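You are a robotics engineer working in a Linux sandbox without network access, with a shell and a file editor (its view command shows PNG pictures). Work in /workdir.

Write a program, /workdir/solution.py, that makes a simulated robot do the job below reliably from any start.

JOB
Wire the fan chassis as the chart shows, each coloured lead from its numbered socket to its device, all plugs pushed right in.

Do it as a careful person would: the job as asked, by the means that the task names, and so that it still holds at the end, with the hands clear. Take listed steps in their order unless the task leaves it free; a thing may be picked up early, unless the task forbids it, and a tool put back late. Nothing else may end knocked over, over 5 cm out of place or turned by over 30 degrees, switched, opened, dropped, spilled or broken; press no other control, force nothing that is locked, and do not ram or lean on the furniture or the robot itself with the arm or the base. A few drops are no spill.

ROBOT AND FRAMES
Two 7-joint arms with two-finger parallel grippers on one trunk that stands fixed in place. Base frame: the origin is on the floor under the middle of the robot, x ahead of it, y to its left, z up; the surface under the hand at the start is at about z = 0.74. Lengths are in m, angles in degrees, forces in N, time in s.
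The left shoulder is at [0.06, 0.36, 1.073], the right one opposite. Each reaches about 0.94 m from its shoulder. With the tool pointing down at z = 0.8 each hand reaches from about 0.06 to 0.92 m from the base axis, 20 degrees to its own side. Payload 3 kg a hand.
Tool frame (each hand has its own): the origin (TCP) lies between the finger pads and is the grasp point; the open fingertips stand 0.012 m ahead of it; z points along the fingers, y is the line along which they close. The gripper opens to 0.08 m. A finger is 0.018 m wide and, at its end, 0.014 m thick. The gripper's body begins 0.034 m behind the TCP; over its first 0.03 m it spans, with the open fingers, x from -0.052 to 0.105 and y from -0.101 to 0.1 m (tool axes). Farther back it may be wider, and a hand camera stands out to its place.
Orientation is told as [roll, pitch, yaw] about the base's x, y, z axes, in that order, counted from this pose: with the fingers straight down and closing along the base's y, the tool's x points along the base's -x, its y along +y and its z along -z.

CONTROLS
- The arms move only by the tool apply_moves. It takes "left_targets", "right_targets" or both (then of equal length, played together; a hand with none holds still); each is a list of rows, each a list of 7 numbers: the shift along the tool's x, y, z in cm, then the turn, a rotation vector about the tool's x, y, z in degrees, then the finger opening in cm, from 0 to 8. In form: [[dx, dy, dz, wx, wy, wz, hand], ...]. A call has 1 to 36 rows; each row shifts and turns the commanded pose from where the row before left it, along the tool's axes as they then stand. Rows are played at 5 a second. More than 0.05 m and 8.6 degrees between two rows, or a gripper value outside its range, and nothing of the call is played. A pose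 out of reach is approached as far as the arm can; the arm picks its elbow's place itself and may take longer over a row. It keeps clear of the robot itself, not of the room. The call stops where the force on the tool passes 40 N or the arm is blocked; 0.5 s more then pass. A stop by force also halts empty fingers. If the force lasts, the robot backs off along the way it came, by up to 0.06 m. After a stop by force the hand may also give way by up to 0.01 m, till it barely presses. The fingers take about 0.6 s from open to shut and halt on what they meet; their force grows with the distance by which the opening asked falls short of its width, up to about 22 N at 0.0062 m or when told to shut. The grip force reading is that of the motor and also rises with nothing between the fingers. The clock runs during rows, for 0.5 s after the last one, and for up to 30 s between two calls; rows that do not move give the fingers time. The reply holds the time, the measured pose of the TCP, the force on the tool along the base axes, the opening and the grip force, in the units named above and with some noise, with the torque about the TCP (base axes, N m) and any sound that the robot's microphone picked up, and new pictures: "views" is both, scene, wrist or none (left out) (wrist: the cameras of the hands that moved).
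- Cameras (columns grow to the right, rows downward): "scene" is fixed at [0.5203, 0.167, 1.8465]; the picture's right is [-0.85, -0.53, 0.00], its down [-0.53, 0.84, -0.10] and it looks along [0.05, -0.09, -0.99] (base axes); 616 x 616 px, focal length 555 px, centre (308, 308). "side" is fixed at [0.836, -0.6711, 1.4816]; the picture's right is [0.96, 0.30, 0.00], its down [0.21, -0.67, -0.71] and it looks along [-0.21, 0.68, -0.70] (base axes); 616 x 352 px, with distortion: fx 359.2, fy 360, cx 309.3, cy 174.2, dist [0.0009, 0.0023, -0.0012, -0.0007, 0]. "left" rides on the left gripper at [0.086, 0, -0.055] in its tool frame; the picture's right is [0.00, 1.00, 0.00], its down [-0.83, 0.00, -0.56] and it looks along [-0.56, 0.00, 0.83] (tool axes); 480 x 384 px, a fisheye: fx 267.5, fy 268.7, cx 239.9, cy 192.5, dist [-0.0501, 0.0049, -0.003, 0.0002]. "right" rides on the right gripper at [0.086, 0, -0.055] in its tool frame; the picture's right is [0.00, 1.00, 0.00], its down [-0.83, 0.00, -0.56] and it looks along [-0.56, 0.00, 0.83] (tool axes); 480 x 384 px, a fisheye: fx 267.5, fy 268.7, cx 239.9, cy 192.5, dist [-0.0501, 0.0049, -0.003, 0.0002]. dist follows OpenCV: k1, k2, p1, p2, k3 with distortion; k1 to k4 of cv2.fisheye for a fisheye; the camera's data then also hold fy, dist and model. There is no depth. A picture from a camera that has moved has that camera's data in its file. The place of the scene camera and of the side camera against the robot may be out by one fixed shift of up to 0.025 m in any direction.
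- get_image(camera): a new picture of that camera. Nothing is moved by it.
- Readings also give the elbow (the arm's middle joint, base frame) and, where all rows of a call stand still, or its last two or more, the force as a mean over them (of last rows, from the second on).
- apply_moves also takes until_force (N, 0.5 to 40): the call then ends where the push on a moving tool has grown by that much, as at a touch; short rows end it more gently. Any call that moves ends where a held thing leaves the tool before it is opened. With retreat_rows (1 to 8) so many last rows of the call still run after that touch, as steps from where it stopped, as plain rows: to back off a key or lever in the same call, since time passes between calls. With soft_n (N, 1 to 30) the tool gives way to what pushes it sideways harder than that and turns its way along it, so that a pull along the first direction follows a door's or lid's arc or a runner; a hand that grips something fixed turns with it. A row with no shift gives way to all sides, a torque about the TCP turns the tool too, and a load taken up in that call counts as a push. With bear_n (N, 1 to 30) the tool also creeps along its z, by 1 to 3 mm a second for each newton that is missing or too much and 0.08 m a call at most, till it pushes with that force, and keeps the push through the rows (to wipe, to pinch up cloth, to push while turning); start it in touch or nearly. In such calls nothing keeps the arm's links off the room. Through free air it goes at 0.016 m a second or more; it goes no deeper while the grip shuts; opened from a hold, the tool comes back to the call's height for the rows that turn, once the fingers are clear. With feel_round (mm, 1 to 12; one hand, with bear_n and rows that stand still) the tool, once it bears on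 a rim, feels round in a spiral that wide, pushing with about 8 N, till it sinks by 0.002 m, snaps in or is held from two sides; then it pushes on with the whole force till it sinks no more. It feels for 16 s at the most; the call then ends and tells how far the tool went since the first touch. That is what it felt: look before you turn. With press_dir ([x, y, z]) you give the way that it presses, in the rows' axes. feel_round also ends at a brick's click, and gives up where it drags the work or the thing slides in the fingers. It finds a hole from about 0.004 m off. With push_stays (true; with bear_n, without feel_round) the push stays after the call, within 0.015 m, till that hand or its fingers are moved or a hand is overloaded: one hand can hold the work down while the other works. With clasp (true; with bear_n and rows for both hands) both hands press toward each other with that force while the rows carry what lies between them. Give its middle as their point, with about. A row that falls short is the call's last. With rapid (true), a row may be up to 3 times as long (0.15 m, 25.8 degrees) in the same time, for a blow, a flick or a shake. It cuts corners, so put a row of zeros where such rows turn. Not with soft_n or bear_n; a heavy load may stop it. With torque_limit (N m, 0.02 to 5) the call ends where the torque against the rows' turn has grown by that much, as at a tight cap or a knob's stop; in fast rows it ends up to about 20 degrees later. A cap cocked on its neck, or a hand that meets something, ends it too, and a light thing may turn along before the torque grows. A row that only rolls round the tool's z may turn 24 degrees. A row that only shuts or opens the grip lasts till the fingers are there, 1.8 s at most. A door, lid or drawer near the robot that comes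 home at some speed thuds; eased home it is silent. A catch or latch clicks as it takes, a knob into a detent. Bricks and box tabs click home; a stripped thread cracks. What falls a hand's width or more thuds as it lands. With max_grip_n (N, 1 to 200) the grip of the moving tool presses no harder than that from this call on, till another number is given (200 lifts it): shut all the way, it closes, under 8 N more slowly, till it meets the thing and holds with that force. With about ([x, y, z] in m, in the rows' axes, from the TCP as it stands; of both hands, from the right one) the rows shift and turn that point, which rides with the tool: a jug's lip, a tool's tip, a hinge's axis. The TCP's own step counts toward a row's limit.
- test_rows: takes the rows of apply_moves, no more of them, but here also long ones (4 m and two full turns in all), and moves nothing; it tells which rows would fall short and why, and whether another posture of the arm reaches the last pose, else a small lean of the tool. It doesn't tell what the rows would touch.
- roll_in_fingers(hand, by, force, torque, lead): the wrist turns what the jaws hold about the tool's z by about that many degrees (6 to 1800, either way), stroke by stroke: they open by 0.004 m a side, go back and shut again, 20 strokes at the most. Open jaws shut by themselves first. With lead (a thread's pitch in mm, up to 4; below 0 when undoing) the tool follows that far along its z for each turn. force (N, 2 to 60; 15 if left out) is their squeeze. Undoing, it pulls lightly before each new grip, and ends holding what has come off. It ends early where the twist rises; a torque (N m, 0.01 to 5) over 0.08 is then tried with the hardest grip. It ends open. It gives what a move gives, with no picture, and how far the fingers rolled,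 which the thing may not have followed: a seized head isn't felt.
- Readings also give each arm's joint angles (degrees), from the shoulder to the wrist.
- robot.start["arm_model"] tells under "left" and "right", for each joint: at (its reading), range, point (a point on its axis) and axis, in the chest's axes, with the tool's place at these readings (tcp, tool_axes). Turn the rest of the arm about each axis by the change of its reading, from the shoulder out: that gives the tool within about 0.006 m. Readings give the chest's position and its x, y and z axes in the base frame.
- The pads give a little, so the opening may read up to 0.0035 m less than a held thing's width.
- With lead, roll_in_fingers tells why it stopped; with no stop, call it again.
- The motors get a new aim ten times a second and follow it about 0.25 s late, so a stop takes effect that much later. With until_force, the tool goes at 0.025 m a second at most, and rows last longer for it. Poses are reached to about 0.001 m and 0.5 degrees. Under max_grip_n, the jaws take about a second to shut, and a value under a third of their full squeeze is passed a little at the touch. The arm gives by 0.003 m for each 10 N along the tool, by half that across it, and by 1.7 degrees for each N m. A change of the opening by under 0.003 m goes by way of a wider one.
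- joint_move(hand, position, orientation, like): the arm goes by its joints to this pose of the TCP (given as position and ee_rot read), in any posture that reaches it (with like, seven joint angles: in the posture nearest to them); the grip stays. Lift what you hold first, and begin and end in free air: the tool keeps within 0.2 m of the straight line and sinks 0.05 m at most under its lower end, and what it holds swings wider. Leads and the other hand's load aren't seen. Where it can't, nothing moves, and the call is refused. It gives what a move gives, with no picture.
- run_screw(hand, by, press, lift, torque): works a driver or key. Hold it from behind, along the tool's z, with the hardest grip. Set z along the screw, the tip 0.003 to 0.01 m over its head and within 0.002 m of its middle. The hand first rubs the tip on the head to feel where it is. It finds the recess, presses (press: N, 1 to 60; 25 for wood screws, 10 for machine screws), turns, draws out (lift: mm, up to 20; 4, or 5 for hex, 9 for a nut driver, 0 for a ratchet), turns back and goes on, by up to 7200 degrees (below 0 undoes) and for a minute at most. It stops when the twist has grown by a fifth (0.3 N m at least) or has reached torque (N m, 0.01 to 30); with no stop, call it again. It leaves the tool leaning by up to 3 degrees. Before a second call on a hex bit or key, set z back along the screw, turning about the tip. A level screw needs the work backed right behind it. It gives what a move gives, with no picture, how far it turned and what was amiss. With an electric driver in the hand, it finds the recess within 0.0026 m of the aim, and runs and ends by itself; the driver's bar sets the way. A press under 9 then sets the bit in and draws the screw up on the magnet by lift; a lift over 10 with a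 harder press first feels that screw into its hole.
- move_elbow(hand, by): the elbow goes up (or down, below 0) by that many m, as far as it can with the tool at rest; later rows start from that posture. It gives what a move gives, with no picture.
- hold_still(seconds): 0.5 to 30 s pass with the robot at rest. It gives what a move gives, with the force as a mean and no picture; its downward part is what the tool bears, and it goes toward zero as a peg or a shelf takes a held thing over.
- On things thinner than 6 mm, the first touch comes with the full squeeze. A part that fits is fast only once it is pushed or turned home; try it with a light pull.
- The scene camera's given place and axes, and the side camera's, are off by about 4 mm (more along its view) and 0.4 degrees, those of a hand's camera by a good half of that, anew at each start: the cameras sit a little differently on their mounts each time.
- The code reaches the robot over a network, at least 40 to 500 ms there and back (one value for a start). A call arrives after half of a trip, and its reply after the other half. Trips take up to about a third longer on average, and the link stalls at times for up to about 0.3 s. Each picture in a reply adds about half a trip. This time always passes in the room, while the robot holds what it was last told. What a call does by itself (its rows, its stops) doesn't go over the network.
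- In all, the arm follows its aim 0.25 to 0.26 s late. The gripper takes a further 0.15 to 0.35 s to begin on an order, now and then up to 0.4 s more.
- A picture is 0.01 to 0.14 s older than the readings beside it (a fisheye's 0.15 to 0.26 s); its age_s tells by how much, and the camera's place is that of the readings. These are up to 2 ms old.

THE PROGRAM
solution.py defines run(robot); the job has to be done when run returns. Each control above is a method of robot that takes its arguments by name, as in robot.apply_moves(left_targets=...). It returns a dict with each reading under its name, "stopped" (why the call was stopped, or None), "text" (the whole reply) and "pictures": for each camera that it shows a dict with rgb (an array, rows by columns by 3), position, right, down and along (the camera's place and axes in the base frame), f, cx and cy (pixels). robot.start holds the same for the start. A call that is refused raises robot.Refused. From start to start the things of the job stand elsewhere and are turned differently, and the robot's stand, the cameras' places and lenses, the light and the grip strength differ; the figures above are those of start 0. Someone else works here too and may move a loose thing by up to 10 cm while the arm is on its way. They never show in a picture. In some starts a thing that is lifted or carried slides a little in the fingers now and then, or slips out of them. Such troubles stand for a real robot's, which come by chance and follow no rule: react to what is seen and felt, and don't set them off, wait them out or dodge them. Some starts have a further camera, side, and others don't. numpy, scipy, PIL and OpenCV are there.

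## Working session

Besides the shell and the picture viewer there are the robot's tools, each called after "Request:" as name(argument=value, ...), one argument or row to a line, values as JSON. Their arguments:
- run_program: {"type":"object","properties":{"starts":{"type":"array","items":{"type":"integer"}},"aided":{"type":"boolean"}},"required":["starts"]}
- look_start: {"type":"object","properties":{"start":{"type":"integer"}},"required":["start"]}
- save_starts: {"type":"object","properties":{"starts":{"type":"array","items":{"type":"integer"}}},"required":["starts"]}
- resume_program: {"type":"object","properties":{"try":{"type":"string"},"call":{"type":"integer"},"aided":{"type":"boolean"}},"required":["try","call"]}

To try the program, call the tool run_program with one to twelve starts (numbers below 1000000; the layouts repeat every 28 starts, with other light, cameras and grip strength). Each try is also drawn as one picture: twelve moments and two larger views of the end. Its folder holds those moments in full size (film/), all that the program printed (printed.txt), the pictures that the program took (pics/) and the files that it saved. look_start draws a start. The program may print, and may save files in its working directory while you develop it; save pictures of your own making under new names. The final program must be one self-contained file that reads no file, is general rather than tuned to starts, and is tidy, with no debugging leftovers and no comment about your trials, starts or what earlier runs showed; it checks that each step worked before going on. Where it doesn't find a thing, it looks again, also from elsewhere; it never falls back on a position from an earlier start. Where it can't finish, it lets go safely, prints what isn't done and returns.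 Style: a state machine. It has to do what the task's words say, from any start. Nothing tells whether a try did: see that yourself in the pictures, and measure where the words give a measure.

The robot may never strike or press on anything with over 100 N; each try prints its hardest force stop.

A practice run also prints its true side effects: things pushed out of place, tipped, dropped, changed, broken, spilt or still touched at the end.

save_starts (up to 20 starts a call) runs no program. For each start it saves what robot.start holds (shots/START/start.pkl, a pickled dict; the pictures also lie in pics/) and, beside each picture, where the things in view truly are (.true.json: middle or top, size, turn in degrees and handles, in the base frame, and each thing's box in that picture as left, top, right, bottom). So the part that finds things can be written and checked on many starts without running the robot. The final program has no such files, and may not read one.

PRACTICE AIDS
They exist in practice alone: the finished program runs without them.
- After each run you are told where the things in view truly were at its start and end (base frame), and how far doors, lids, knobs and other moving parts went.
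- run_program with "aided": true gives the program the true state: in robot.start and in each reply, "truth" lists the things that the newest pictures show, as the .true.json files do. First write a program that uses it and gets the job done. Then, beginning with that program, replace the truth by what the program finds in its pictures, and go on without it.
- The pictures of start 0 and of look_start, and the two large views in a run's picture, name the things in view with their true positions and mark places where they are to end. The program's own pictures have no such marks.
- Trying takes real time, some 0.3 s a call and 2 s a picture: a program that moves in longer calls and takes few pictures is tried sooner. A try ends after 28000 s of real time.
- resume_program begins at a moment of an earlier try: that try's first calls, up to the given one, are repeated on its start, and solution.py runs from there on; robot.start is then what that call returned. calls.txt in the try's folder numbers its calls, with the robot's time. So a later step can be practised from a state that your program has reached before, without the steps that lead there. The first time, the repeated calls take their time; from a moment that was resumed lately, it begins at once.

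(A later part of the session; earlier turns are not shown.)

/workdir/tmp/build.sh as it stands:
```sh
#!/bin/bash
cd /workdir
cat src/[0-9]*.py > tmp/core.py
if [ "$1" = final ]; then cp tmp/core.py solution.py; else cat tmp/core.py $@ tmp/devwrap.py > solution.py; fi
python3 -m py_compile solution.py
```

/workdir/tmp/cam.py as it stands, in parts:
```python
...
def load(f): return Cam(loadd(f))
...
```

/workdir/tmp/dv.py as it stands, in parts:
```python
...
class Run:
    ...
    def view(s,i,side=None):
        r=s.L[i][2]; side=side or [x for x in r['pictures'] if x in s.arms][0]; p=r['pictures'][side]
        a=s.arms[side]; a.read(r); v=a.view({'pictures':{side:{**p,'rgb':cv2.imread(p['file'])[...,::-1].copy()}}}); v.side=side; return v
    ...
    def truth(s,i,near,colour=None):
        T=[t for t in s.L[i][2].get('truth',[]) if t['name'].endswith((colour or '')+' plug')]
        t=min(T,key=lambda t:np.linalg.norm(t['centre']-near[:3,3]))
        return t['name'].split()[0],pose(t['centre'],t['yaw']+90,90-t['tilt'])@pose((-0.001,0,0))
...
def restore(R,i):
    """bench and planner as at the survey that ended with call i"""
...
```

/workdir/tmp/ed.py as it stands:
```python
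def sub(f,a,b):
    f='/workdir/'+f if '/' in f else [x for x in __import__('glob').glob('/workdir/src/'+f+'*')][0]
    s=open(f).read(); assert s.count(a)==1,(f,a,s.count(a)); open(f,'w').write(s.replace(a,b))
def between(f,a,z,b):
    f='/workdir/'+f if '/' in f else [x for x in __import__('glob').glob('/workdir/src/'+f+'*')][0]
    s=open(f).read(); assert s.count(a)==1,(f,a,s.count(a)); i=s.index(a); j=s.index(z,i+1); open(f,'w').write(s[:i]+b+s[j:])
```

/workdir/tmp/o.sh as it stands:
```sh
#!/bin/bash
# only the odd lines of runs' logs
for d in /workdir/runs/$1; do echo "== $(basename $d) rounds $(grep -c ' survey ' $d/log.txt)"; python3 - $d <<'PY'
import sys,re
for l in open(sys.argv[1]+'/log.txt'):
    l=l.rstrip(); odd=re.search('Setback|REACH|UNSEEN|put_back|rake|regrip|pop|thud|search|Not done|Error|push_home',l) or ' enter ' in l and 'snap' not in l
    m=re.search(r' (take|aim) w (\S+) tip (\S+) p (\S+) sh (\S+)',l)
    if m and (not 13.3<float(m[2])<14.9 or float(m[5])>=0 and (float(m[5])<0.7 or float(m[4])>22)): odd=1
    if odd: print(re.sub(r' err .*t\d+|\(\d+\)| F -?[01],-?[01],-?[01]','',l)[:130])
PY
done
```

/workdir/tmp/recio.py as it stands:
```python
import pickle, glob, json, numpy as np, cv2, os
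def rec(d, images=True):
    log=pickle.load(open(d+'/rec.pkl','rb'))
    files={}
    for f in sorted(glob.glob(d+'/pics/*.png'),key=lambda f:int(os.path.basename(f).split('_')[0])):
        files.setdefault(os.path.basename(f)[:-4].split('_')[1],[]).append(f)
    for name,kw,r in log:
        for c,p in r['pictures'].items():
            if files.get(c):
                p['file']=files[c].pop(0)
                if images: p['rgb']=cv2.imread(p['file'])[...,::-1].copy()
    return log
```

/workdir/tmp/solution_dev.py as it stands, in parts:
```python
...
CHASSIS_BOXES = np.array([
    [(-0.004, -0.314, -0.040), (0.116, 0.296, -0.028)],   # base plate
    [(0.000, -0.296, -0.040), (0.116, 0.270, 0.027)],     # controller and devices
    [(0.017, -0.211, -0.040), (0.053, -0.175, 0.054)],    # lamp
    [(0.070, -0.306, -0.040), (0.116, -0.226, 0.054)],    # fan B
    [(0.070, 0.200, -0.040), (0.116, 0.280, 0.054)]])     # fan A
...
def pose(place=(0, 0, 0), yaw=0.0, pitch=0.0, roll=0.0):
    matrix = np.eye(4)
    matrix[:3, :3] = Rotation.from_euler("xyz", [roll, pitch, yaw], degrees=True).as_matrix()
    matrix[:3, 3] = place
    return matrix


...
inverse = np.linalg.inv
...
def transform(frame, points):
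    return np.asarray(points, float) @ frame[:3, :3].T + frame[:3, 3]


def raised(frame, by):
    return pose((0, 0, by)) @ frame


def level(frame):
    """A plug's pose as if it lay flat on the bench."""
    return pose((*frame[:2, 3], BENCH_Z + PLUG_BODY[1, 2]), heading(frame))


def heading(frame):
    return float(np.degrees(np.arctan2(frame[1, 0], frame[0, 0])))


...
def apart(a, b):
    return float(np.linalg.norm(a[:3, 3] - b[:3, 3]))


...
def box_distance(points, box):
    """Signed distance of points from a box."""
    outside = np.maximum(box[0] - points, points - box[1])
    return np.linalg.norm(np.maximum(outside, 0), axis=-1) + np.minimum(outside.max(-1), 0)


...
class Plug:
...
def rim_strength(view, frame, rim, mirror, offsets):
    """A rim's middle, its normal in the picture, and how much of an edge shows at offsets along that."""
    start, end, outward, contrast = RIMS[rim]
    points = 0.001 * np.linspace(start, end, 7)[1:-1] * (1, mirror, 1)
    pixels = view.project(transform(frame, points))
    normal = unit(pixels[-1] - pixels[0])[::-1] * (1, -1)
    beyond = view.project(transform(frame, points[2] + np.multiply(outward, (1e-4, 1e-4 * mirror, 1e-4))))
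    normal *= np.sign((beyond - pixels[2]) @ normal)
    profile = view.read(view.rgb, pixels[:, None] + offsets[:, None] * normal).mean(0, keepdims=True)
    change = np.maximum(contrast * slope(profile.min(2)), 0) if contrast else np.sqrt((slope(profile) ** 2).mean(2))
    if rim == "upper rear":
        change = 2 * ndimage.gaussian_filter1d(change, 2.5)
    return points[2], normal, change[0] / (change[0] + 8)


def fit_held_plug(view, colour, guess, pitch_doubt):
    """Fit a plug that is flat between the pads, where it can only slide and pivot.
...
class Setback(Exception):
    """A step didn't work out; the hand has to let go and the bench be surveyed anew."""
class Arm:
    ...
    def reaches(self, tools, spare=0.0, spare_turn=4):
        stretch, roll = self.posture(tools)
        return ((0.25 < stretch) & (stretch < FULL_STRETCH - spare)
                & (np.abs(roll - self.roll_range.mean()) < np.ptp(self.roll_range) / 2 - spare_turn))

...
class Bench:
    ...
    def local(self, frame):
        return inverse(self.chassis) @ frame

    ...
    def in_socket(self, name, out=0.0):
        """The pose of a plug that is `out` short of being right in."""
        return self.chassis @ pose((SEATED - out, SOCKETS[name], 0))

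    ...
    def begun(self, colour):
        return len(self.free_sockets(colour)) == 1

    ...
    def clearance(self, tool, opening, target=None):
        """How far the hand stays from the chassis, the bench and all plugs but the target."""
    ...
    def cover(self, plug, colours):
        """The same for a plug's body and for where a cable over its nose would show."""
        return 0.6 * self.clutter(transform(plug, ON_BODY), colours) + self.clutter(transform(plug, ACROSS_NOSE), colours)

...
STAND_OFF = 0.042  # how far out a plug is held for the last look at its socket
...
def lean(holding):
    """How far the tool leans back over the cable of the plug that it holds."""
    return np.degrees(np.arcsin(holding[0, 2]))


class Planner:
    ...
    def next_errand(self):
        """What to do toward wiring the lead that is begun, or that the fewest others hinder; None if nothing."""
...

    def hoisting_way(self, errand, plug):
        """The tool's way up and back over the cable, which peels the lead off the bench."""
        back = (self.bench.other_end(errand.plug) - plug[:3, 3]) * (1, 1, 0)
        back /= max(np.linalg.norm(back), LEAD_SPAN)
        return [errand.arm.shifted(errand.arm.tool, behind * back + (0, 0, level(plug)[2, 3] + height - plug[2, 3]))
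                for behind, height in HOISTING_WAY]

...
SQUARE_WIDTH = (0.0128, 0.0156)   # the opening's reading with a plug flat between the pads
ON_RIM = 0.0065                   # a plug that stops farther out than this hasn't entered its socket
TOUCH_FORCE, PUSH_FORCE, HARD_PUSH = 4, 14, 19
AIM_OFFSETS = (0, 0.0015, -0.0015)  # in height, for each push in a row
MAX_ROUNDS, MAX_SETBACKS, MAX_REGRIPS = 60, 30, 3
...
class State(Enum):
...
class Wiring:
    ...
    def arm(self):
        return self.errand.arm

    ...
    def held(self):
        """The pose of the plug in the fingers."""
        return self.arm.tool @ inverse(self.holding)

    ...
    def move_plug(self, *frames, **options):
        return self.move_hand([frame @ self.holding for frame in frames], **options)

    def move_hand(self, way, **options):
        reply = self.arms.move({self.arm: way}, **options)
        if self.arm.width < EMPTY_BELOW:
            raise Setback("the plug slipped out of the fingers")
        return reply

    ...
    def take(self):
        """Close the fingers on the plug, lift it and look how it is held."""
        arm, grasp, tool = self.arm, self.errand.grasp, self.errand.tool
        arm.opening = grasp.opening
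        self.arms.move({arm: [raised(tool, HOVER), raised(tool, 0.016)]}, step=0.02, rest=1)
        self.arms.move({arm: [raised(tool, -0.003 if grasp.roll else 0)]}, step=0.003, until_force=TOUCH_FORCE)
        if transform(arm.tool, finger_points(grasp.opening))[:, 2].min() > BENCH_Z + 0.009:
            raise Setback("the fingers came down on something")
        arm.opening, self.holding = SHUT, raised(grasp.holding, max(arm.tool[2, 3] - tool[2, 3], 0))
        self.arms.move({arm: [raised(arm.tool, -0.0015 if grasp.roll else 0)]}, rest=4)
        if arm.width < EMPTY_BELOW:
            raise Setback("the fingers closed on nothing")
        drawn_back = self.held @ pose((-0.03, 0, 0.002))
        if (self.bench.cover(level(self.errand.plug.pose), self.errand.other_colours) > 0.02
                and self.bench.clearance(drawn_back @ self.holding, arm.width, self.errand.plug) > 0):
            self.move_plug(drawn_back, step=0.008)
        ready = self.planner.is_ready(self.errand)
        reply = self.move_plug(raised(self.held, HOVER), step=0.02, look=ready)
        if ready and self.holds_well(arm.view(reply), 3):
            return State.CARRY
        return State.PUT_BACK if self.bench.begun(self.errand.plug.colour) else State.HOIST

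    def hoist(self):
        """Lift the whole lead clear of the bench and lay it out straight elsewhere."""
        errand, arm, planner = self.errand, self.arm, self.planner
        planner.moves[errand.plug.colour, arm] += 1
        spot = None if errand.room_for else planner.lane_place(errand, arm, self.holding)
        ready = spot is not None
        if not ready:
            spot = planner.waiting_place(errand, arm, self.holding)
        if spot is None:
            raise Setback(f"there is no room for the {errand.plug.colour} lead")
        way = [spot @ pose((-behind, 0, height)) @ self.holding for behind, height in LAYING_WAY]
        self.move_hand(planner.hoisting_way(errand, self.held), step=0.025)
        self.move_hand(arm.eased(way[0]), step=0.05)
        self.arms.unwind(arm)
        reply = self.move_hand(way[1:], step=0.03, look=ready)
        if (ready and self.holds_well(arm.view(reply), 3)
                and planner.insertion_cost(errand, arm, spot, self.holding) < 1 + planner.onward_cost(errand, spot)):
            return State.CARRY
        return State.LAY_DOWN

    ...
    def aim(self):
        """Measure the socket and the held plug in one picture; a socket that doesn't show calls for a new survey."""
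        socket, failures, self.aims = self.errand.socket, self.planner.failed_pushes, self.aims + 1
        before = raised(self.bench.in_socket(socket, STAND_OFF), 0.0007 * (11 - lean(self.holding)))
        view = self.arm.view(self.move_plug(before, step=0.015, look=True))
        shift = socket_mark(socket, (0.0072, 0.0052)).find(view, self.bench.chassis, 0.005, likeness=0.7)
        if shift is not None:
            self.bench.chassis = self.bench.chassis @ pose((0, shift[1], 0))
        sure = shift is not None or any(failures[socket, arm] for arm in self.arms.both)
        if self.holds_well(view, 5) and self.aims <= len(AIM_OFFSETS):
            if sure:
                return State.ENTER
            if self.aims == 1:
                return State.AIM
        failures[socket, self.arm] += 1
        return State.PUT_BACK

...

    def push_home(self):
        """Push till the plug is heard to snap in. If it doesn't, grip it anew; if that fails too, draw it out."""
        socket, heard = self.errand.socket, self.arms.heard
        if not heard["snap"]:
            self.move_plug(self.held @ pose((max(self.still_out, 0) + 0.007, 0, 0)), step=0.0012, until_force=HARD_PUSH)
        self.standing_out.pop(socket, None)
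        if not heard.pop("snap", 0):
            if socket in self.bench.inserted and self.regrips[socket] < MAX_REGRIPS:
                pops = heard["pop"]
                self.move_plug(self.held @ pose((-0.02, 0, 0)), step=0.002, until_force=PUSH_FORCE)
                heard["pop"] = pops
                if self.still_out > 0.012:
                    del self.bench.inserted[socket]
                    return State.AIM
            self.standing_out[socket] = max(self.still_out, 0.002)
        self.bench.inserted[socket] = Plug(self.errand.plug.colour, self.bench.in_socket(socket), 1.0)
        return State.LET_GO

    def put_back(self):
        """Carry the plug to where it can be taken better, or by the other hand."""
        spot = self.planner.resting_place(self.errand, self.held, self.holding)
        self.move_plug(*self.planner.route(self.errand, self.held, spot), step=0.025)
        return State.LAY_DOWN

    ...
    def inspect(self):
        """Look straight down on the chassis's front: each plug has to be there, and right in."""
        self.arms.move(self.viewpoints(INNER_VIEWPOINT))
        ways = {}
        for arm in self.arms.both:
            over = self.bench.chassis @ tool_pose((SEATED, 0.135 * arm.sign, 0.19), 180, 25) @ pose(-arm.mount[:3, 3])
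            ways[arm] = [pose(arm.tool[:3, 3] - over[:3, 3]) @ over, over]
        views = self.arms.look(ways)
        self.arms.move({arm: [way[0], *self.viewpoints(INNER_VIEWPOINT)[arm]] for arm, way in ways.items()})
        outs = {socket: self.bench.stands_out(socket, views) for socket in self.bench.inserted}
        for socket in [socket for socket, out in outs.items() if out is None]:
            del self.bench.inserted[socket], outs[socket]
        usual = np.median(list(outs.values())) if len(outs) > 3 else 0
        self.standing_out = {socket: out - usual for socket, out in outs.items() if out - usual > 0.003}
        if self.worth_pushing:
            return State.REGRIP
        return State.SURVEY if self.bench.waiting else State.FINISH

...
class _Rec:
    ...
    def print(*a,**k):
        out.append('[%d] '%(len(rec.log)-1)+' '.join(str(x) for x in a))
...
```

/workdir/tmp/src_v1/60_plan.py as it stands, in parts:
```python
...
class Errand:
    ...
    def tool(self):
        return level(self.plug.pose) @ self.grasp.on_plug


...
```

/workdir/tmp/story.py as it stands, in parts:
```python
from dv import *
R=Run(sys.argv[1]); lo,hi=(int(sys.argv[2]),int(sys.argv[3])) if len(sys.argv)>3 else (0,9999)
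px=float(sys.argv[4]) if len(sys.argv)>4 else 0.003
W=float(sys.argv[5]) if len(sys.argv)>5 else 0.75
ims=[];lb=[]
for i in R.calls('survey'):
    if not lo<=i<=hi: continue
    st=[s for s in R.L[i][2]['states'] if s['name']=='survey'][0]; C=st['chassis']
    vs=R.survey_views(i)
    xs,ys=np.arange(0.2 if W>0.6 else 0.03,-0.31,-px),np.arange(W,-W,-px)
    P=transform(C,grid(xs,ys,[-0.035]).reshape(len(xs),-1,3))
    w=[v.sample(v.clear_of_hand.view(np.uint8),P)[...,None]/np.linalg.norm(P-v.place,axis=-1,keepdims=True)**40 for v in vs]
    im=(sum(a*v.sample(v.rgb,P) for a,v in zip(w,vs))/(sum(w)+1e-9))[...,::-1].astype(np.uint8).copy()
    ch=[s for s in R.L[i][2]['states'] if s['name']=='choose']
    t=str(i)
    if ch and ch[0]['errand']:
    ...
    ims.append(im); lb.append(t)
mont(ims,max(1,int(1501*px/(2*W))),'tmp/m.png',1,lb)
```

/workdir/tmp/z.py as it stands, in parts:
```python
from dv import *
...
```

View /workdir/tmp/m.png

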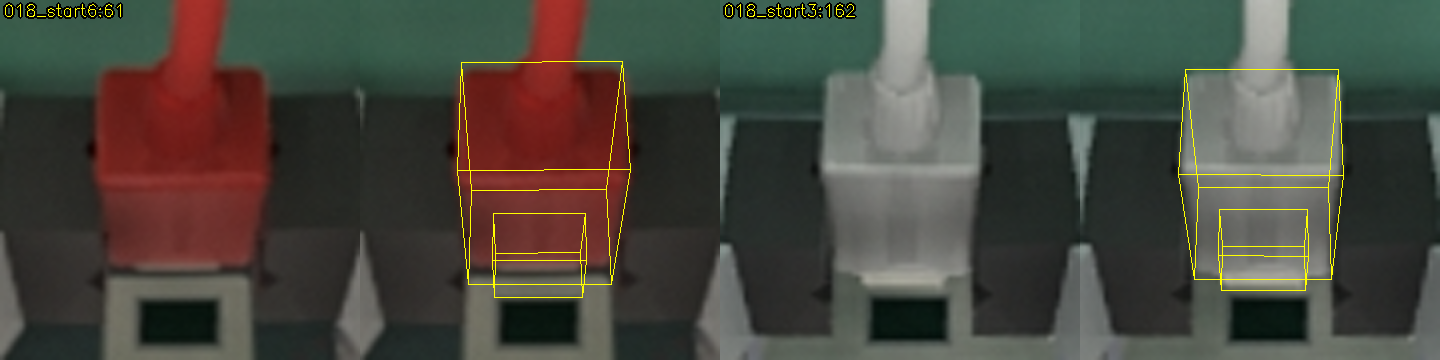

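```bash
cd /workdir && cat > tmp/t37.py <<'EOF'
# collect held-plug fits with their guesses and the truth
from dv import *
import pickle
D=[]
for d in sorted(glob.glob('runs/01[78]_*')+glob.glob('runs/02[0-9]_*')):
    if not os.path.exists(d+'/rec.pkl'): continue
    R=Run(d[5:]); prev=None
    for i,(n,k,r) in enumerate(R.L):
        for s in r.get('states',[]):
            if s['name']=='aim' and r['pictures'] and r.get('truth'):
                v=R.view(i); g=v.tool@inverse(prev); c=s['errand'][0]
                try: _,T=R.truth(i,g,c)
                except ValueError: continue
                if apart(T,g)<0.012 and 0.0128<v.opening<0.0156: D.append((d[5:]+':%d'%i,v,c,g,T))
            prev=s['holding']
pickle.dump(D,open('tmp/held.pkl','wb')); print(len(D))
EOF
cat > tmp/t38.py <<'EOF'
from dv import *
import pickle
E=[];S=[]
for n,v,c,g,T in pickle.load(open('tmp/held.pkl','rb')):
    f,sh=fit_held_plug(v,c,g,5); e=1000*transform(inverse(T),transform(f,(0.022,0,0)))-(22,0,0); p=np.degrees(np.arcsin(-(inverse(T)@f)[2,0]))
    E.append([*e,p]); S.append(sh)
    if abs(e[0])>2 or abs(e[2])>1.5 or abs(p)>4 or sh<0.7: print(n,c,e,round(p),round(sh,2))
E=np.array(E); print(len(E),E.mean(0).round(2).tolist(),E.std(0).round(2).tolist(),np.percentile(S,(0,10,50)).round(2).tolist())
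EOF
python3 tmp/t37.py; python3 tmp/t38.py
cat > tmp/e13.py <<'EOF'
from ed import *
sub('30','''    return points[2], normal, change[0] / (change[0] + 8)''','''    peakedness = change / (ndimage.maximum_filter1d(change, 7) + 1e-6)
    return points[2], normal, (peakedness * change / (change + 8))[0]''')
EOF
python3 tmp/e13.py; tmp/build.sh tmp/trace.py; python3 tmp/t38.py
```

```text
119
017_start2:207 yellow [ 2.   1.  -0.3] -2 1.0
017_start3:118 blue [ 2.1 -0.7 -0.1] -3 1.0
017_start3:234 yellow [ 4.5 -0.1  0.2] -7 1.0
017_start3:250 yellow [ 2.3 -0.3 -0.6] -2 1.0
017_start3:283 black [ 3.3 -0.5 -1.3] -2 0.93
017_start3:284 black [ 3.1 -0.8 -0.6] -2 0.79
017_start3:300 black [2.6 0.1 3. ] -9 0.93
017_start4:84 white [ 2.1  0.7 -0.3] -4 1.0
017_start4:228 blue [ 2.9 -0.5  1.4] -5 1.0
017_start5:71 blue [-2.6  0.2  0.6] 2 1.0
017_start5:75 blue [-2.9  0.3  0.6] 2 1.0
018_start10:246 black [ 2.7 -0.1  0.6] -4 0.86
018_start11:194 black [ 0.8 -0.2  2.8] -7 1.0
018_start12:231 black [ 2.6  0.6 -0.7] -2 0.79
018_start3:103 blue [ 2.2  0.  -0.2] -2 1.0
018_start6:61 red [2.3 0.2 2. ] -8 1.0
018_start6:190 yellow [ 1.1 -0.5  1.1] -4 0.86
119 [0.27, -0.04, -0.27, -0.86] [1.17, 0.43, 0.65, 1.71] [0.79, 0.91, 1.0]
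017_start2:207 yellow [ 2.   1.  -0.3] -2 1.0
017_start3:234 yellow [ 3.8 -0.1 -3.7] 8 0.79
017_start3:250 yellow [ 2.3 -0.3 -0.6] -2 0.93
017_start3:283 black [ 2.9 -0.5 -1. ] -2 0.71
017_start3:284 black [ 2.3 -0.8 -0.4] -2 0.86
017_start3:300 black [1.9 0.1 2.4] -7 0.71
017_start4:228 blue [ 2.2 -0.5  1.4] -5 0.79
017_start5:75 blue [-2.4  0.4  0.4] 1 0.93
018_start12:200 blue [ 2.  -0.2 -1.4] -1 0.93
018_start12:231 black [ 2.6  0.6 -0.7] -2 0.79
018_start3:103 blue [ 2.2  0.  -0.2] -2 0.86
018_start6:61 red [1.8 0.1 1.5] -6 0.79
018_start6:190 yellow [ 1.6 -0.5  0.8] -4 0.79
119 [0.19, -0.05, -0.35, -0.56] [1.06, 0.43, 0.62, 1.53] [0.71, 0.84, 1.0]
```

```bash
cd /workdir && cat > tmp/e14.py <<'EOF'
from ed import *
sub('70','''raised(self.bench.in_socket(socket, STAND_OFF), 0.0007 * (11 - lean(self.holding)))''','''raised(self.bench.in_socket(socket, STAND_OFF), -0.0005 * lean(self.holding))''')
between('70','''    def push_home(self):''','''    def put_back''','''    def push_home(self):
        """Push till the plug is heard to snap in. If it is nearly in, grip it anew; otherwise draw it out."""
        socket, heard = self.errand.socket, self.arms.heard
        if not heard["snap"]:
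            beyond = self.held @ pose((max(self.still_out, 0) + 0.007, 0, 0))
            self.move_plug(beyond, step=0.0012, until_force=HARD_PUSH)
        self.standing_out.pop(socket, None)
        if not heard.pop("snap", 0):
            regripped = socket in self.bench.inserted
            if self.regrips[socket] < MAX_REGRIPS if regripped else self.still_out > NEARLY_IN:
                pops = heard["pop"]
                self.move_plug(self.held @ pose((-0.02, 0, 0)), step=0.002, until_force=PUSH_FORCE)
                heard["pop"] = pops
                if self.still_out > 0.012:
                    self.bench.inserted.pop(socket, None)
                    return State.AIM
            self.standing_out[socket] = max(self.still_out, 0.002)
        self.bench.inserted[socket] = Plug(self.errand.plug.colour, self.bench.in_socket(socket), 1.0)
        return State.LET_GO

''')
sub('70','''ON_RIM = 0.0065                   # a plug that stops farther out than this hasn't entered its socket
''','''ON_RIM, NEARLY_IN = 0.0065, 0.003   # how far out a plug stops if it misses its socket, or has surely entered
''')
sub('70','''if out - usual > 0.003}''','''if out - usual > NEARLY_IN}''')
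between('70','''        drawn_back = self.held''','''        ready = self.planner.is_ready''','''        freed = self.planner.freeing_place(self.errand, self.held, self.holding)
        if freed is not None:
            self.move_plug(freed, step=0.004)
''')
sub('70','''        self.move_hand(planner.hoisting_way(errand, self.held), step=0.025)
''','''        taken_at = arm.tool
        if self.move_hand(planner.hoisting_way(errand, self.held), step=0.025, until_force=SNAG_FORCE)["stopped"]:
            self.move_hand([taken_at], step=0.025)
            raise Setback(f"the {errand.plug.colour} lead is caught on something")
''')
sub('70','''TOUCH_FORCE, PUSH_FORCE, HARD_PUSH = 4, 14, 19''','''TOUCH_FORCE, SNAG_FORCE, PUSH_FORCE, HARD_PUSH = 4, 4, 14, 19''')
sub('60','''    def hoisting_way(self''','''    def freeing_place(self, errand, plug, holding):
        """Where to draw a plug before it is lifted, if its cable is pinched by the chassis or another lies on it."""
        bench, course, places = self.bench, self.bench.courses[errand.plug.colour], []
        gaps = box_distance(transform(inverse(bench.chassis), course), CHASSIS_BOXES[0])
        if gaps.min() < 0.003 and not bench.begun(errand.plug.colour):
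            pinch = course[np.argmin(gaps)]
            places = [pose(pinch, swing) @ pose(-pinch) @ plug @ pose((0.04, 0, 0.012)) for swing in (-30, 30)]
            places.sort(key=lambda place: bench.local(place)[0, 3])
        elif bench.cover(level(errand.plug.pose), errand.other_colours) > 0.02:
            places = [plug @ pose((-0.03, 0, 0.002))]
        return next((place for place in places if errand.arm.reaches(place @ holding)
                     and bench.clearance(place @ holding, errand.arm.width, errand.plug) > 0), None)

    def hoisting_way(self''')
EOF
python3 tmp/e14.py; tmp/build.sh tmp/trace.py; cat > tmp/t33.py <<'EOF'
from dv import *
R=Run('018_start8'); b,p=restore(R,2)
e=p.next_errand(); H=e.grasp.holding; f=p.freeing_place(e,e.tool@inverse(H),H); print(e.plug.colour,f if f is None else (100*b.local(f)[:3,3],heading(b.local(f))))
EOF
python3 tmp/t33.py
```

```text
black (array([-1.2, 43.3, -2.2]), 90.04603483806443)
```

Request:
run_program(
  starts=[36,41,42,43,45,46,47,48],
  aided=true,
)

```text
start 36: the program ran to its end; ended at 669 s after 203 calls; force stops 0; side effects: none; picture: runs/020_start36/film.png
truly, at the start (base frame, m): red lead middle [0.569, 0.384, 0.743]; red plug middle [0.604, 0.541, 0.746], turned -13.0 degrees; red plug middle [0.534, 0.227, 0.746], turned 167.0 degrees; blue lead middle [0.562, -0.083, 0.743]; blue plug middle [0.565, 0.078, 0.746], turned -1.0 degrees; blue plug middle [0.558, -0.244, 0.746], turned 179.0 degrees; white lead middle [0.61, -0.238, 0.743]; white plug middle [0.587, -0.079, 0.746], turned 8.0 degrees; white plug middle [0.633, -0.397, 0.746], turned -172.0 degrees; yellow lead middle [0.596, 0.209, 0.743]; yellow plug middle [0.581, 0.37, 0.746],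 turned 5.0 degrees; yellow plug middle [0.611, 0.049, 0.746], turned -175.0 degrees; black lead middle [0.632, 0.325, 0.743]; black plug middle [0.688, 0.476, 0.746], turned -20.0 degrees; black plug middle [0.575, 0.174, 0.746], turned 159.0 degrees; fan chassis middle [0.743, 0.083, 0.787], turned -84.0 degrees
truly, at the end (base frame, m): red lead middle [0.583, 0.178, 0.761]; red plug middle [0.662, 0.234, 0.78], turned -84.0 degrees; red plug middle [0.669, 0.158, 0.78], turned -84.0 degrees; blue lead middle [0.593, 0.221, 0.77]; blue plug middle [0.652, 0.325, 0.78], turned -84.0 degrees; blue plug middle [0.673, 0.122, 0.78], turned -85.0 degrees; white lead middle [0.605, 0.003, 0.759]; white plug middle [0.69, -0.051, 0.78], turned -84.0 degrees; white plug middle [0.676, 0.087, 0.779], turned -84.0 degrees; yellow lead middle [0.611, -0.03, 0.763]; yellow plug middle [0.68, 0.051, 0.78], turned -84.0 degrees; yellow plug middle [0.696, -0.105, 0.78], turned -84.0 degrees; black lead middle [0.623, -0.091, 0.768]; black plug middle [0.703, -0.178, 0.78], turned -84.0 degrees; black plug middle [0.683, 0.015, 0.78], turned -84.0 degrees; fan chassis middle [0.744, 0.083, 0.787], turned -84.0 degrees
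[203] 669s(64) inspect -1.3 -1.1 -1.7 -0.8 -2.3 -1.2 -1.1 -1.2 -3.6 -2.8
[203] 669s(0) finish .

start 41: the program ran to its end; ended at 711 s after 216 calls; force stops 0; side effects: none; picture: runs/020_start41/film.png
truly, at the start (base frame, m): red lead middle [0.572, 0.171, 0.743]; red plug middle [0.577, 0.332, 0.746], turned -2.0 degrees; red plug middle [0.567, 0.01, 0.746], turned 178.0 degrees; blue lead middle [0.645, -0.304, 0.743]; blue plug middle [0.638, -0.144, 0.746], turned 0.0 degrees; blue plug middle [0.666, -0.464, 0.746], turned -171.0 degrees; white lead middle [0.6, -0.178, 0.743]; white plug middle [0.629, -0.02, 0.746], turned -10.0 degrees; white plug middle [0.571, -0.337, 0.746], turned 169.0 degrees; yellow lead middle [0.674, 0.214, 0.743]; yellow plug middle [0.675, 0.375, 0.746], turned 0.0 degrees; yellow plug middle [0.674, 0.053, 0.746], turned 180.0 degrees; black lead middle [0.615, 0.24, 0.743]; black plug middle [0.606, 0.401, 0.746], turned 3.0 degrees; black plug middle [0.624, 0.079, 0.746], turned -177.0 degrees; fan chassis middle [0.799, 0.008, 0.787], turned -98.0 degrees
truly, at the end (base frame, m): red lead middle [0.667, 0.136, 0.76]; red plug middle [0.745, 0.098, 0.78], turned -98.0 degrees; red plug middle [0.755, 0.174, 0.78], turned -98.0 degrees; blue lead middle [0.685, 0.177, 0.769]; blue plug middle [0.767, 0.265, 0.78], turned -98.0 degrees; blue plug middle [0.74, 0.062, 0.78], turned -99.0 degrees; white lead middle [0.647, -0.038, 0.76]; white plug middle [0.735, 0.027, 0.78], turned -98.0 degrees; white plug middle [0.716, -0.11, 0.78], turned -98.0 degrees; yellow lead middle [0.645, -0.071, 0.761]; yellow plug middle [0.709, -0.164, 0.78], turned -98.0 degrees; yellow plug middle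 [0.73, -0.009, 0.78], turned -98.0 degrees; black lead middle [0.642, -0.133, 0.767]; black plug middle [0.725, -0.045, 0.78], turned -97.0 degrees; black plug middle [0.699, -0.237, 0.78], turned -98.0 degrees; fan chassis middle [0.8, 0.008, 0.787], turned -98.0 degrees
[216] 711s(1) inspect -2.7 -2.6 -2.3 -2.8 -2.0 -1.8 -2.6 -2.3 -2.6 -2.3
[216] 711s(0) finish .

start 42: the program did not end by itself; ended at 642 s after 203 calls; force stops 0; side effects: white lead b is still touched; picture: runs/020_start42/film.png
truly, at the start (base frame, m): red lead middle [0.68, 0.199, 0.743]; red plug middle [0.68, 0.36, 0.746], turned 0.0 degrees; red plug middle [0.679, 0.038, 0.746], turned 180.0 degrees; blue lead middle [0.644, -0.107, 0.743]; blue plug middle [0.606, 0.049, 0.746], turned 14.0 degrees; blue plug middle [0.683, -0.263, 0.746], turned -166.0 degrees; white lead middle [0.707, -0.274, 0.743]; white plug middle [0.691, -0.113, 0.746], turned 6.0 degrees; white plug middle [0.722, -0.434, 0.746], turned -174.0 degrees; yellow lead middle [0.751, 0.176, 0.743]; yellow plug middle [0.777, 0.335, 0.746], turned -9.0 degrees; yellow plug middle [0.718, 0.019, 0.746], turned 168.0 degrees; black lead middle [0.73, 0.283, 0.743]; black plug middle [0.727, 0.443, 0.746], turned 2.0 degrees; black plug middle [0.725, 0.121, 0.746], turned 177.0 degrees
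truly, at the end (base frame, m): red lead middle [0.706, 0.11, 0.761]; red plug middle [0.794, 0.151, 0.78], turned -94.0 degrees; red plug middle [0.789, 0.075, 0.78], turned -94.0 degrees; blue lead middle [0.724, 0.149, 0.77]; blue plug middle [0.787, 0.039, 0.78], turned -94.0 degrees; blue plug middle [0.8, 0.243, 0.78], turned -94.0 degrees; white lead middle [0.647, -0.088, 0.75]; white plug middle [0.627, -0.241, 0.746], turned 177.0 degrees; white plug middle [0.742, 0.007, 0.777], turned -93.0 degrees; yellow lead middle [0.703, -0.101, 0.759]; yellow plug middle [0.772, -0.189, 0.78], turned -94.0 degrees; yellow plug middle [0.782, -0.032, 0.78], turned -94.0 degrees; black lead middle [0.705, -0.163, 0.763]; black plug middle [0.768, -0.262, 0.78], turned -94.0 degrees; black plug middle [0.78, -0.068, 0.78], turned -94.0 degrees; fan chassis middle [0.85, -0.011, 0.787], turned -94.0 degrees

start 43: the program ran to its end; ended at 758 s after 235 calls; force stops 0; side effects: none; picture: runs/020_start43/film.png
truly, at the start (base frame, m): red lead middle [0.534, 0.274, 0.743]; red plug middle [0.542, 0.434, 0.746], turned -3.0 degrees; red plug middle [0.528, 0.113, 0.746], turned 179.0 degrees; blue lead middle [0.599, -0.326, 0.743]; blue plug middle [0.547, -0.177, 0.746], turned 15.0 degrees; blue plug middle [0.658, -0.474, 0.746], turned -162.0 degrees; white lead middle [0.603, -0.366, 0.744]; white plug middle [0.615, -0.208, 0.746], turned 2.0 degrees; white plug middle [0.595, -0.523, 0.746], turned -174.0 degrees; yellow lead middle [0.642, 0.143, 0.743]; yellow plug middle [0.668, 0.302, 0.746], turned -9.0 degrees; yellow plug middle [0.617, -0.016, 0.746], turned 171.0 degrees; black lead middle [0.544, 0.197, 0.743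]; black plug middle [0.591, 0.352, 0.746], turned -17.0 degrees; black plug middle [0.498, 0.043, 0.746], turned 163.0 degrees; fan chassis middle [0.787, 0.043, 0.787], turned -93.0 degrees
truly, at the end (base frame, m): red lead middle [0.644, 0.161, 0.761]; red plug middle [0.725, 0.128, 0.78], turned -93.0 degrees; red plug middle [0.73, 0.205, 0.78], turned -94.0 degrees; blue lead middle [0.66, 0.202, 0.77]; blue plug middle [0.723, 0.093, 0.78], turned -94.0 degrees; blue plug middle [0.735, 0.297, 0.78], turned -93.0 degrees; white lead middle [0.638, -0.014, 0.759]; white plug middle [0.713, -0.081, 0.78], turned -93.0 degrees; white plug middle [0.721, 0.057, 0.78], turned -93.0 degrees; yellow lead middle [0.638, -0.048, 0.762]; yellow plug middle [0.719, 0.021, 0.78], turned -93.0 degrees; yellow plug middle [0.709, -0.136, 0.78], turned -94.0 degrees; black lead middle [0.64, -0.11, 0.767]; black plug middle [0.705, -0.209, 0.78], turned -94.0 degrees; black plug middle [0.717, -0.015, 0.78], turned -93.0 degrees; fan chassis middle [0.787, 0.043, 0.787], turned -93.0 degrees
[235] 758s(1) inspect -0.4 -0.0 -0.0 0.0 -0.6 -0.1 0.6 0.2 0.6 0.7
[235] 758s(0) finish .

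start 45: the program ran to its end; ended at 701 s after 208 calls; force stops 0; side effects: black lead a on the floor; black lead b on the floor; picture: runs/020_start45/film.png
truly, at the start (base frame, m): red lead middle [0.621, 0.417, 0.743]; red plug middle [0.662, 0.572, 0.746], turned -18.0 degrees; red plug middle [0.609, 0.259, 0.746], turned -176.0 degrees; blue lead middle [0.679, -0.127, 0.743]; blue plug middle [0.616, 0.021, 0.746], turned 23.0 degrees; blue plug middle [0.742, -0.275, 0.746], turned -157.0 degrees; white lead middle [0.568, -0.127, 0.743]; white plug middle [0.557, 0.034, 0.746], turned 4.0 degrees; white plug middle [0.579, -0.287, 0.746], turned -176.0 degrees; yellow lead middle [0.693, 0.355, 0.743]; yellow plug middle [0.706, 0.515, 0.746], turned -4.0 degrees; yellow plug middle [0.68, 0.194, 0.746], turned 175.0 degrees; black lead middle [0.562, 0.257, 0.743]; black plug middle [0.531, 0.416, 0.746], turned 10.0 degrees; black plug middle [0.594, 0.099, 0.746], turned -169.0 degrees
truly, at the end (base frame, m): red lead middle [0.636, 0.218, 0.761]; red plug middle [0.719, 0.267, 0.78], turned -90.0 degrees; red plug middle [0.72, 0.19, 0.78], turned -89.0 degrees; blue lead middle [0.649, 0.26, 0.77]; blue plug middle [0.72, 0.155, 0.78], turned -90.0 degrees; blue plug middle [0.718, 0.359, 0.78], turned -89.0 degrees; white lead middle [0.643, 0.041, 0.76]; white plug middle [0.721, 0.119, 0.78], turned -89.0 degrees; white plug middle [0.722, -0.02, 0.78], turned -89.0 degrees; yellow lead middle [0.647, 0.009, 0.761]; yellow plug middle [0.721, 0.083, 0.78], turned -89.0 degrees; yellow plug middle [0.723, -0.074, 0.781], turned -89.0 degrees; black lead middle [0.567, -0.619, 0.005]; black plug middle [0.514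, -0.726, 0.006], turned -59.0 degrees; black plug middle [0.473, -0.53, 0.006], turned -98.0 degrees; lug plate middle [0.722, 0.957, 0.764], turned -90.0 degrees
[208] Not done: the black lead isn't right in socket FAN B.
[208] 701s(0) finish .

start 46: the program ran to its end; ended at 768 s after 234 calls; force stops 0; side effects: none; picture: runs/020_start46/film.png
truly, at the start (base frame, m): red lead middle [0.49, 0.412, 0.743]; red plug middle [0.536, 0.566, 0.746], turned -16.0 degrees; red plug middle [0.449, 0.256, 0.746], turned 165.0 degrees; blue lead middle [0.563, -0.177, 0.743]; blue plug middle [0.547, -0.016, 0.746], turned 5.0 degrees; blue plug middle [0.577, -0.337, 0.746], turned -175.0 degrees; white lead middle [0.54, -0.247, 0.743]; white plug middle [0.545, -0.086, 0.75], turned -3.0 degrees; white plug middle [0.535, -0.408, 0.746], turned 178.0 degrees; yellow lead middle [0.581, 0.332, 0.743]; yellow plug middle [0.579, 0.493, 0.746], turned 1.0 degrees; yellow plug middle [0.584, 0.171, 0.746], turned -179.0 degrees; black lead middle [0.545, 0.243, 0.743]; black plug middle [0.497, 0.397, 0.746], turned 19.0 degrees; black plug middle [0.592, 0.089, 0.746], turned -163.0 degrees; fan chassis middle [0.744, 0.091, 0.787], turned -93.0 degrees
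truly, at the end (base frame, m): red lead middle [0.599, 0.211, 0.761]; red plug middle [0.686, 0.253, 0.78], turned -94.0 degrees; red plug middle [0.682, 0.177, 0.78], turned -93.0 degrees; blue lead middle [0.616, 0.25, 0.771]; blue plug middle [0.68, 0.141, 0.78], turned -94.0 degrees; blue plug middle [0.691, 0.344, 0.78], turned -93.0 degrees; white lead middle [0.596, 0.034, 0.76]; white plug middle [0.671, -0.033, 0.78], turned -93.0 degrees; white plug middle [0.678, 0.105, 0.78], turned -93.0 degrees; yellow lead middle [0.596, 0.001, 0.763]; yellow plug middle [0.668, -0.088, 0.78], turned -93.0 degrees; yellow plug middle [0.676, 0.069, 0.78], turned -93.0 degrees; black lead middle [0.599, -0.062, 0.768]; black plug middle [0.675, 0.033, 0.78], turned -93.0 degrees; black plug middle [0.664, -0.16, 0.78], turned -93.0 degrees; fan chassis middle [0.744, 0.091, 0.787], turned -93.0 degrees
[234] 768s(1) inspect -3.6 -4.0 -3.3 -4.3 -2.8 -2.4 -2.4 -2.4 -2.3 -2.6
[234] 768s(0) finish .

start 47: the program ran to its end; ended at 800 s after 245 calls; force stops 0; side effects: none; picture: runs/020_start47/film.png
truly, at the start (base frame, m): red lead middle [0.698, 0.108, 0.744]; red plug middle [0.618, 0.239, 0.746], turned 45.0 degrees; red plug middle [0.733, -0.048, 0.746], turned -173.0 degrees; blue lead middle [0.644, -0.288, 0.743]; blue plug middle [0.648, -0.127, 0.746], turned -1.0 degrees; blue plug middle [0.641, -0.449, 0.746], turned 179.0 degrees; white lead middle [0.61, -0.163, 0.743]; white plug middle [0.599, -0.003, 0.746], turned 4.0 degrees; white plug middle [0.622, -0.324, 0.746], turned -176.0 degrees; yellow lead middle [0.695, 0.188, 0.743]; yellow plug middle [0.693, 0.349, 0.746], turned 1.0 degrees; yellow plug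 middle [0.696, 0.027, 0.746], turned -179.0 degrees; black lead middle [0.685, 0.264, 0.744]; black plug middle [0.74, 0.414, 0.746], turned -17.0 degrees; black plug middle [0.649, 0.109, 0.746], turned 176.0 degrees; fan chassis middle [0.844, 0.004, 0.787], turned -85.0 degrees
truly, at the end (base frame, m): red lead middle [0.686, 0.101, 0.76]; red plug middle [0.771, 0.08, 0.78], turned -85.0 degrees; red plug middle [0.765, 0.156, 0.78], turned -85.0 degrees; blue lead middle [0.696, 0.144, 0.769]; blue plug middle [0.774, 0.044, 0.78], turned -86.0 degrees; blue plug middle [0.757, 0.247, 0.78], turned -85.0 degrees; white lead middle [0.708, -0.077, 0.76]; white plug middle [0.777, 0.009, 0.78], turned -85.0 degrees; white plug middle [0.789, -0.129, 0.78], turned -85.0 degrees; yellow lead middle [0.711, -0.106, 0.759]; yellow plug middle [0.78, -0.027, 0.78], turned -85.0 degrees; yellow plug middle [0.794, -0.184, 0.78], turned -85.0 degrees; black lead middle [0.722, -0.168, 0.767]; black plug middle [0.783, -0.063, 0.78], turned -85.0 degrees; black plug middle [0.8, -0.257, 0.78], turned -86.0 degrees; fan chassis middle [0.844, 0.004, 0.787], turned -85.0 degrees
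[245] 800s(1) inspect 1.0 0.9 0.6 0.8 -2.2 0.0 -0.2 0.1 0.0 -1.7
[245] 800s(0) finish .

start 48: the program ran to its end; ended at 758 s after 238 calls; force stops 1, the hardest at 40 N; side effects: none; picture: runs/020_start48/film.png
truly, at the start (base frame, m): red lead middle [0.506, 0.402, 0.744]; red plug middle [0.48, 0.56, 0.746], turned 8.0 degrees; red plug middle [0.53, 0.242, 0.746], turned -174.0 degrees; blue lead middle [0.647, -0.246, 0.743]; blue plug middle [0.618, -0.088, 0.746], turned 10.0 degrees; blue plug middle [0.676, -0.405, 0.746], turned -170.0 degrees; white lead middle [0.43, -0.09, 0.743]; white plug middle [0.423, 0.071, 0.746], turned 2.0 degrees; white plug middle [0.436, -0.251, 0.746], turned -178.0 degrees; yellow lead middle [0.621, 0.328, 0.743]; yellow plug middle [0.626, 0.489, 0.746], turned -2.0 degrees; yellow plug middle [0.616, 0.167, 0.746], turned 178.0 degrees; black lead middle [0.507, 0.32, 0.743]; black plug middle [0.531, 0.476, 0.746], turned 1.0 degrees; black plug middle [0.481, 0.163, 0.746], turned 179.0 degrees; fan chassis middle [0.737, 0.057, 0.787], turned -84.0 degrees
truly, at the end (base frame, m): red lead middle [0.577, 0.15, 0.759]; red plug middle [0.655, 0.207, 0.78], turned -84.0 degrees; red plug middle [0.662, 0.132, 0.78], turned -83.0 degrees; blue lead middle [0.587, 0.194, 0.768]; blue plug middle [0.666, 0.096, 0.78], turned -85.0 degrees; blue plug middle [0.645, 0.299, 0.78], turned -84.0 degrees; white lead middle [0.598, -0.023, 0.763]; white plug middle [0.67, 0.06, 0.78], turned -84.0 degrees; white plug middle [0.684, -0.077, 0.78], turned -84.0 degrees; yellow lead middle [0.603, -0.057, 0.766]; yellow plug middle [0.689, -0.132, 0.78], turned -84.0 degrees; yellow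 plug middle [0.673, 0.025, 0.78], turned -84.0 degrees; black lead middle [0.617, -0.118, 0.769]; black plug middle [0.697, -0.204, 0.78], turned -84.0 degrees; black plug middle [0.677, -0.011, 0.781], turned -84.0 degrees; fan chassis middle [0.737, 0.057, 0.787], turned -84.0 degrees
[238] 758s(1) inspect -1.0 1.3 0.7 1.2 1.9 0.4 2.1 2.7 0.8 -0.1
[238] 758s(0) finish .
```

```bash
cd /workdir; free -m; ls runs/020_start42; cat runs/020_start42/printed.txt | tail -5; tail -3 runs/020_start42/calls.txt | cut -c1-200; dmesg 2>/dev/null | tail -5; cat /sys/fs/cgroup/memory.max /sys/fs/cgroup/memory.peak /sys/fs/cgroup/memory.events 2>/dev/null; df -h /workdir | tail -1; du -sh runs; ps aux --sort=-rss | head -5 | cut -c1-150; tmp/o.sh '020_start4[135678]'; tmp/o.sh 020_start36
```

```text
               total        used        free      shared  buff/cache   available
Mem:            3984         352        3633          13         223        3632
Swap:              0           0           0
calls.txt
film
film.png
pics
printed.txt
solution.py
201 636.5 s apply_moves
202 639.9 s apply_moves
203 641.5 s apply_moves
/dev/vda        252G  2.9G   79G   4% /
981M	runs
USER       PID %CPU %MEM    VSZ   RSS TTY      STAT START   TIME COMMAND
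root         1  0.3  0.3  66040 13608 ?        S<Ll 13:23   1:27 /process_api --firecracker-init --addr 0.0.0.0:2024 --max-ws-buffer-size 32768 --bloc
agent     8749  0.0  0.1   7112  4220 ?        R    19:43   0:00 ps aux --sort=-rss
agent     8751  0.0  0.0   7696  3344 ?        S    19:43   0:00 cut -c1-150
== 020_start41 rounds 13
[124] 426s enter -10.4,-0.7,0.3!
== 020_start43 rounds 14
== 020_start45 rounds 16
[191] 641s aim w 14.7 tip -5.3,-0.3,-11.2 p 29 sh 0.86 dc -0.0,0.5
[192] 648s put_back 16,-74,-109
[199] 668s survey 732.4,118.1 0.42 bla:-2,86,88(1.5) bla:-10,86,81(1.3) in 8  thud, thud
[208] Not done: the black lead isn't right in socket 5.
[208] Not done: the black lead isn't right in socket FAN B.
== 020_start46 rounds 14
[190] 624s aim w 14.3 tip -3.2,0.2,-11.5 p 28 sh 0.86 dc -0.0,0.5
[191] 630s put_back 2,-45,70
== 020_start47 rounds 15
== 020_start48 rounds 14
[75] 247s enter -2.9,0.7,-0.4!
[76] 250s push_home -0.8,0.2,-0.3!  snap
[92] 290s enter -11.8,-2.0,-1.1!
[150] 499s enter -11.1,-1.8,-0.8!
== 020_start36 rounds 12
[113] 394s enter -5.3,0.0,0.9!
[114] 397s push_home -2.2,0.3,1.3!  snap
```

```bash
cd /workdir && grep -o "^\[[0-9]*\] [0-9]*s([0-9]*) [a-z_]*" runs/020_start36/log.txt | awk -F'[()]' '$2>3' | tr '\n' ' '; grep "black\|Setback" -A2 runs/020_start45/log.txt | grep -v "survey\|choose" | cut -c1-130 | head -20; python3 tmp/story.py 020_start45 0 100 0.004 1.0
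```

```text
[203] 669s(64) inspect [4] 15s(0) approach black 14,-2,-79->for red right p8 r0 s15 b1 y4.5 h0 cost 3.6 err -0.9,-0.0,-0.0 -0 t90
[8] 23s(0) take w 14.0 tip -1.0,0.0,-3.7 p 8 sh -1.00 F -0,0,-0 err -1.8,-1.7,60.4 15 t90
[11] 50s(1) hoist 16,-74,-110 w13.9
--
[180] 594s(0) approach black 16,-74,-109->5 right p8 r0 s0 b1 y4.5 h0 cost 4.4 err -1.0,-0.2,-1.0 0 t85
[185] 604s(0) take w 14.7 tip -1.0,0.0,-3.5 p 8 sh -1.00 F -1,0,0 err -30.1,0.0,61.9 0 t85
[189] 635s(0) hoist 15,-9,90 w14.7
--
[208] Not done: the black lead isn't right in socket 5.
[208] Not done: the black lead isn't right in socket FAN B.
[208] 701s(0) finish .
```

View /workdir/tmp/m.png

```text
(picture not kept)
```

```bash
cd /workdir; python3 - <<'EOF'
import pickle
L=pickle.load(open('runs/020_start48/rec.pkl','rb'))
for i,(n,k,r) in enumerate(L):
    if r.get('stopped') and 'limit' in r['stopped']: print(i,k.get('until_force'),r['stopped'][:200])
EOF
grep "^\[\(18[0-9]\|19[0-9]\)\] " runs/020_start4[56]/log.txt | grep -v "survey\|choose" | cut -c25-170; python3 tmp/z.py 020_start45:189 020_start45:191 020_start46:188 020_start46:190
```

```text
104 4 stopped in row 6 (left hand): the force on the tool passed its limit at 40 N (the readings are from after the stop); the commanded pose is now the measured one
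:[180] 594s(0) approach black 16,-74,-109->5 right p8 r0 s0 b1 y4.5 h0 cost 4.4 err -1.0,-0.2,-1.0 0 t85
:[185] 604s(0) take w 14.7 tip -1.0,0.0,-3.5 p 8 sh -1.00 F -1,0,0 err -30.1,0.0,61.9 0 t85
:[189] 635s(0) hoist 15,-9,90 w14.7
:[191] 641s(0) aim w 14.7 tip -5.3,-0.3,-11.2 p 29 sh 0.86 F 0,0,-0 dc -0.0,0.5 err 7.1,0.2,4.7 0 t90
:[192] 648s(0) put_back 16,-74,-109
:[195] 653s(0) lay_down 16,-74,-109
:[180] 583s(0) approach black 2,-46,70->5 right p8 r0 s0 b1 y4.5 h0 cost 4.7 err -0.1,-0.4,-1.0 1 t84
:[185] 593s(0) take w 14.3 tip -1.0,0.0,-3.7 p 8 sh -1.00 F -0,1,-1 err -29.0,-1.3,59.9 1 t84
:[188] 618s(0) hoist 15,-9,90 w14.2
:[190] 624s(0) aim w 14.3 tip -3.2,0.2,-11.5 p 28 sh 0.86 F 0,0,-0 dc -0.0,0.5 err 6.5,-0.3,4.3 -1 t90
:[191] 630s(0) put_back 2,-45,70
:[194] 635s(0) lay_down 2,-45,70
020_start45:189 [([0.582, 0.032, 0.809], 0.0, 85)] [0.5816, 0.0306, 0.8083]
020_start45:191 [([0.68, 0.045, 0.774], -90.0, 90)] [0.6861, 0.0452, 0.7787]
020_start46:188 [([0.536, 0.022, 0.808], -3.0, 85)] [0.5358, 0.0222, 0.8071]
020_start46:190 [([0.63, 0.035, 0.775], -92.0, 90)] [0.6355, 0.0346, 0.7793]
```

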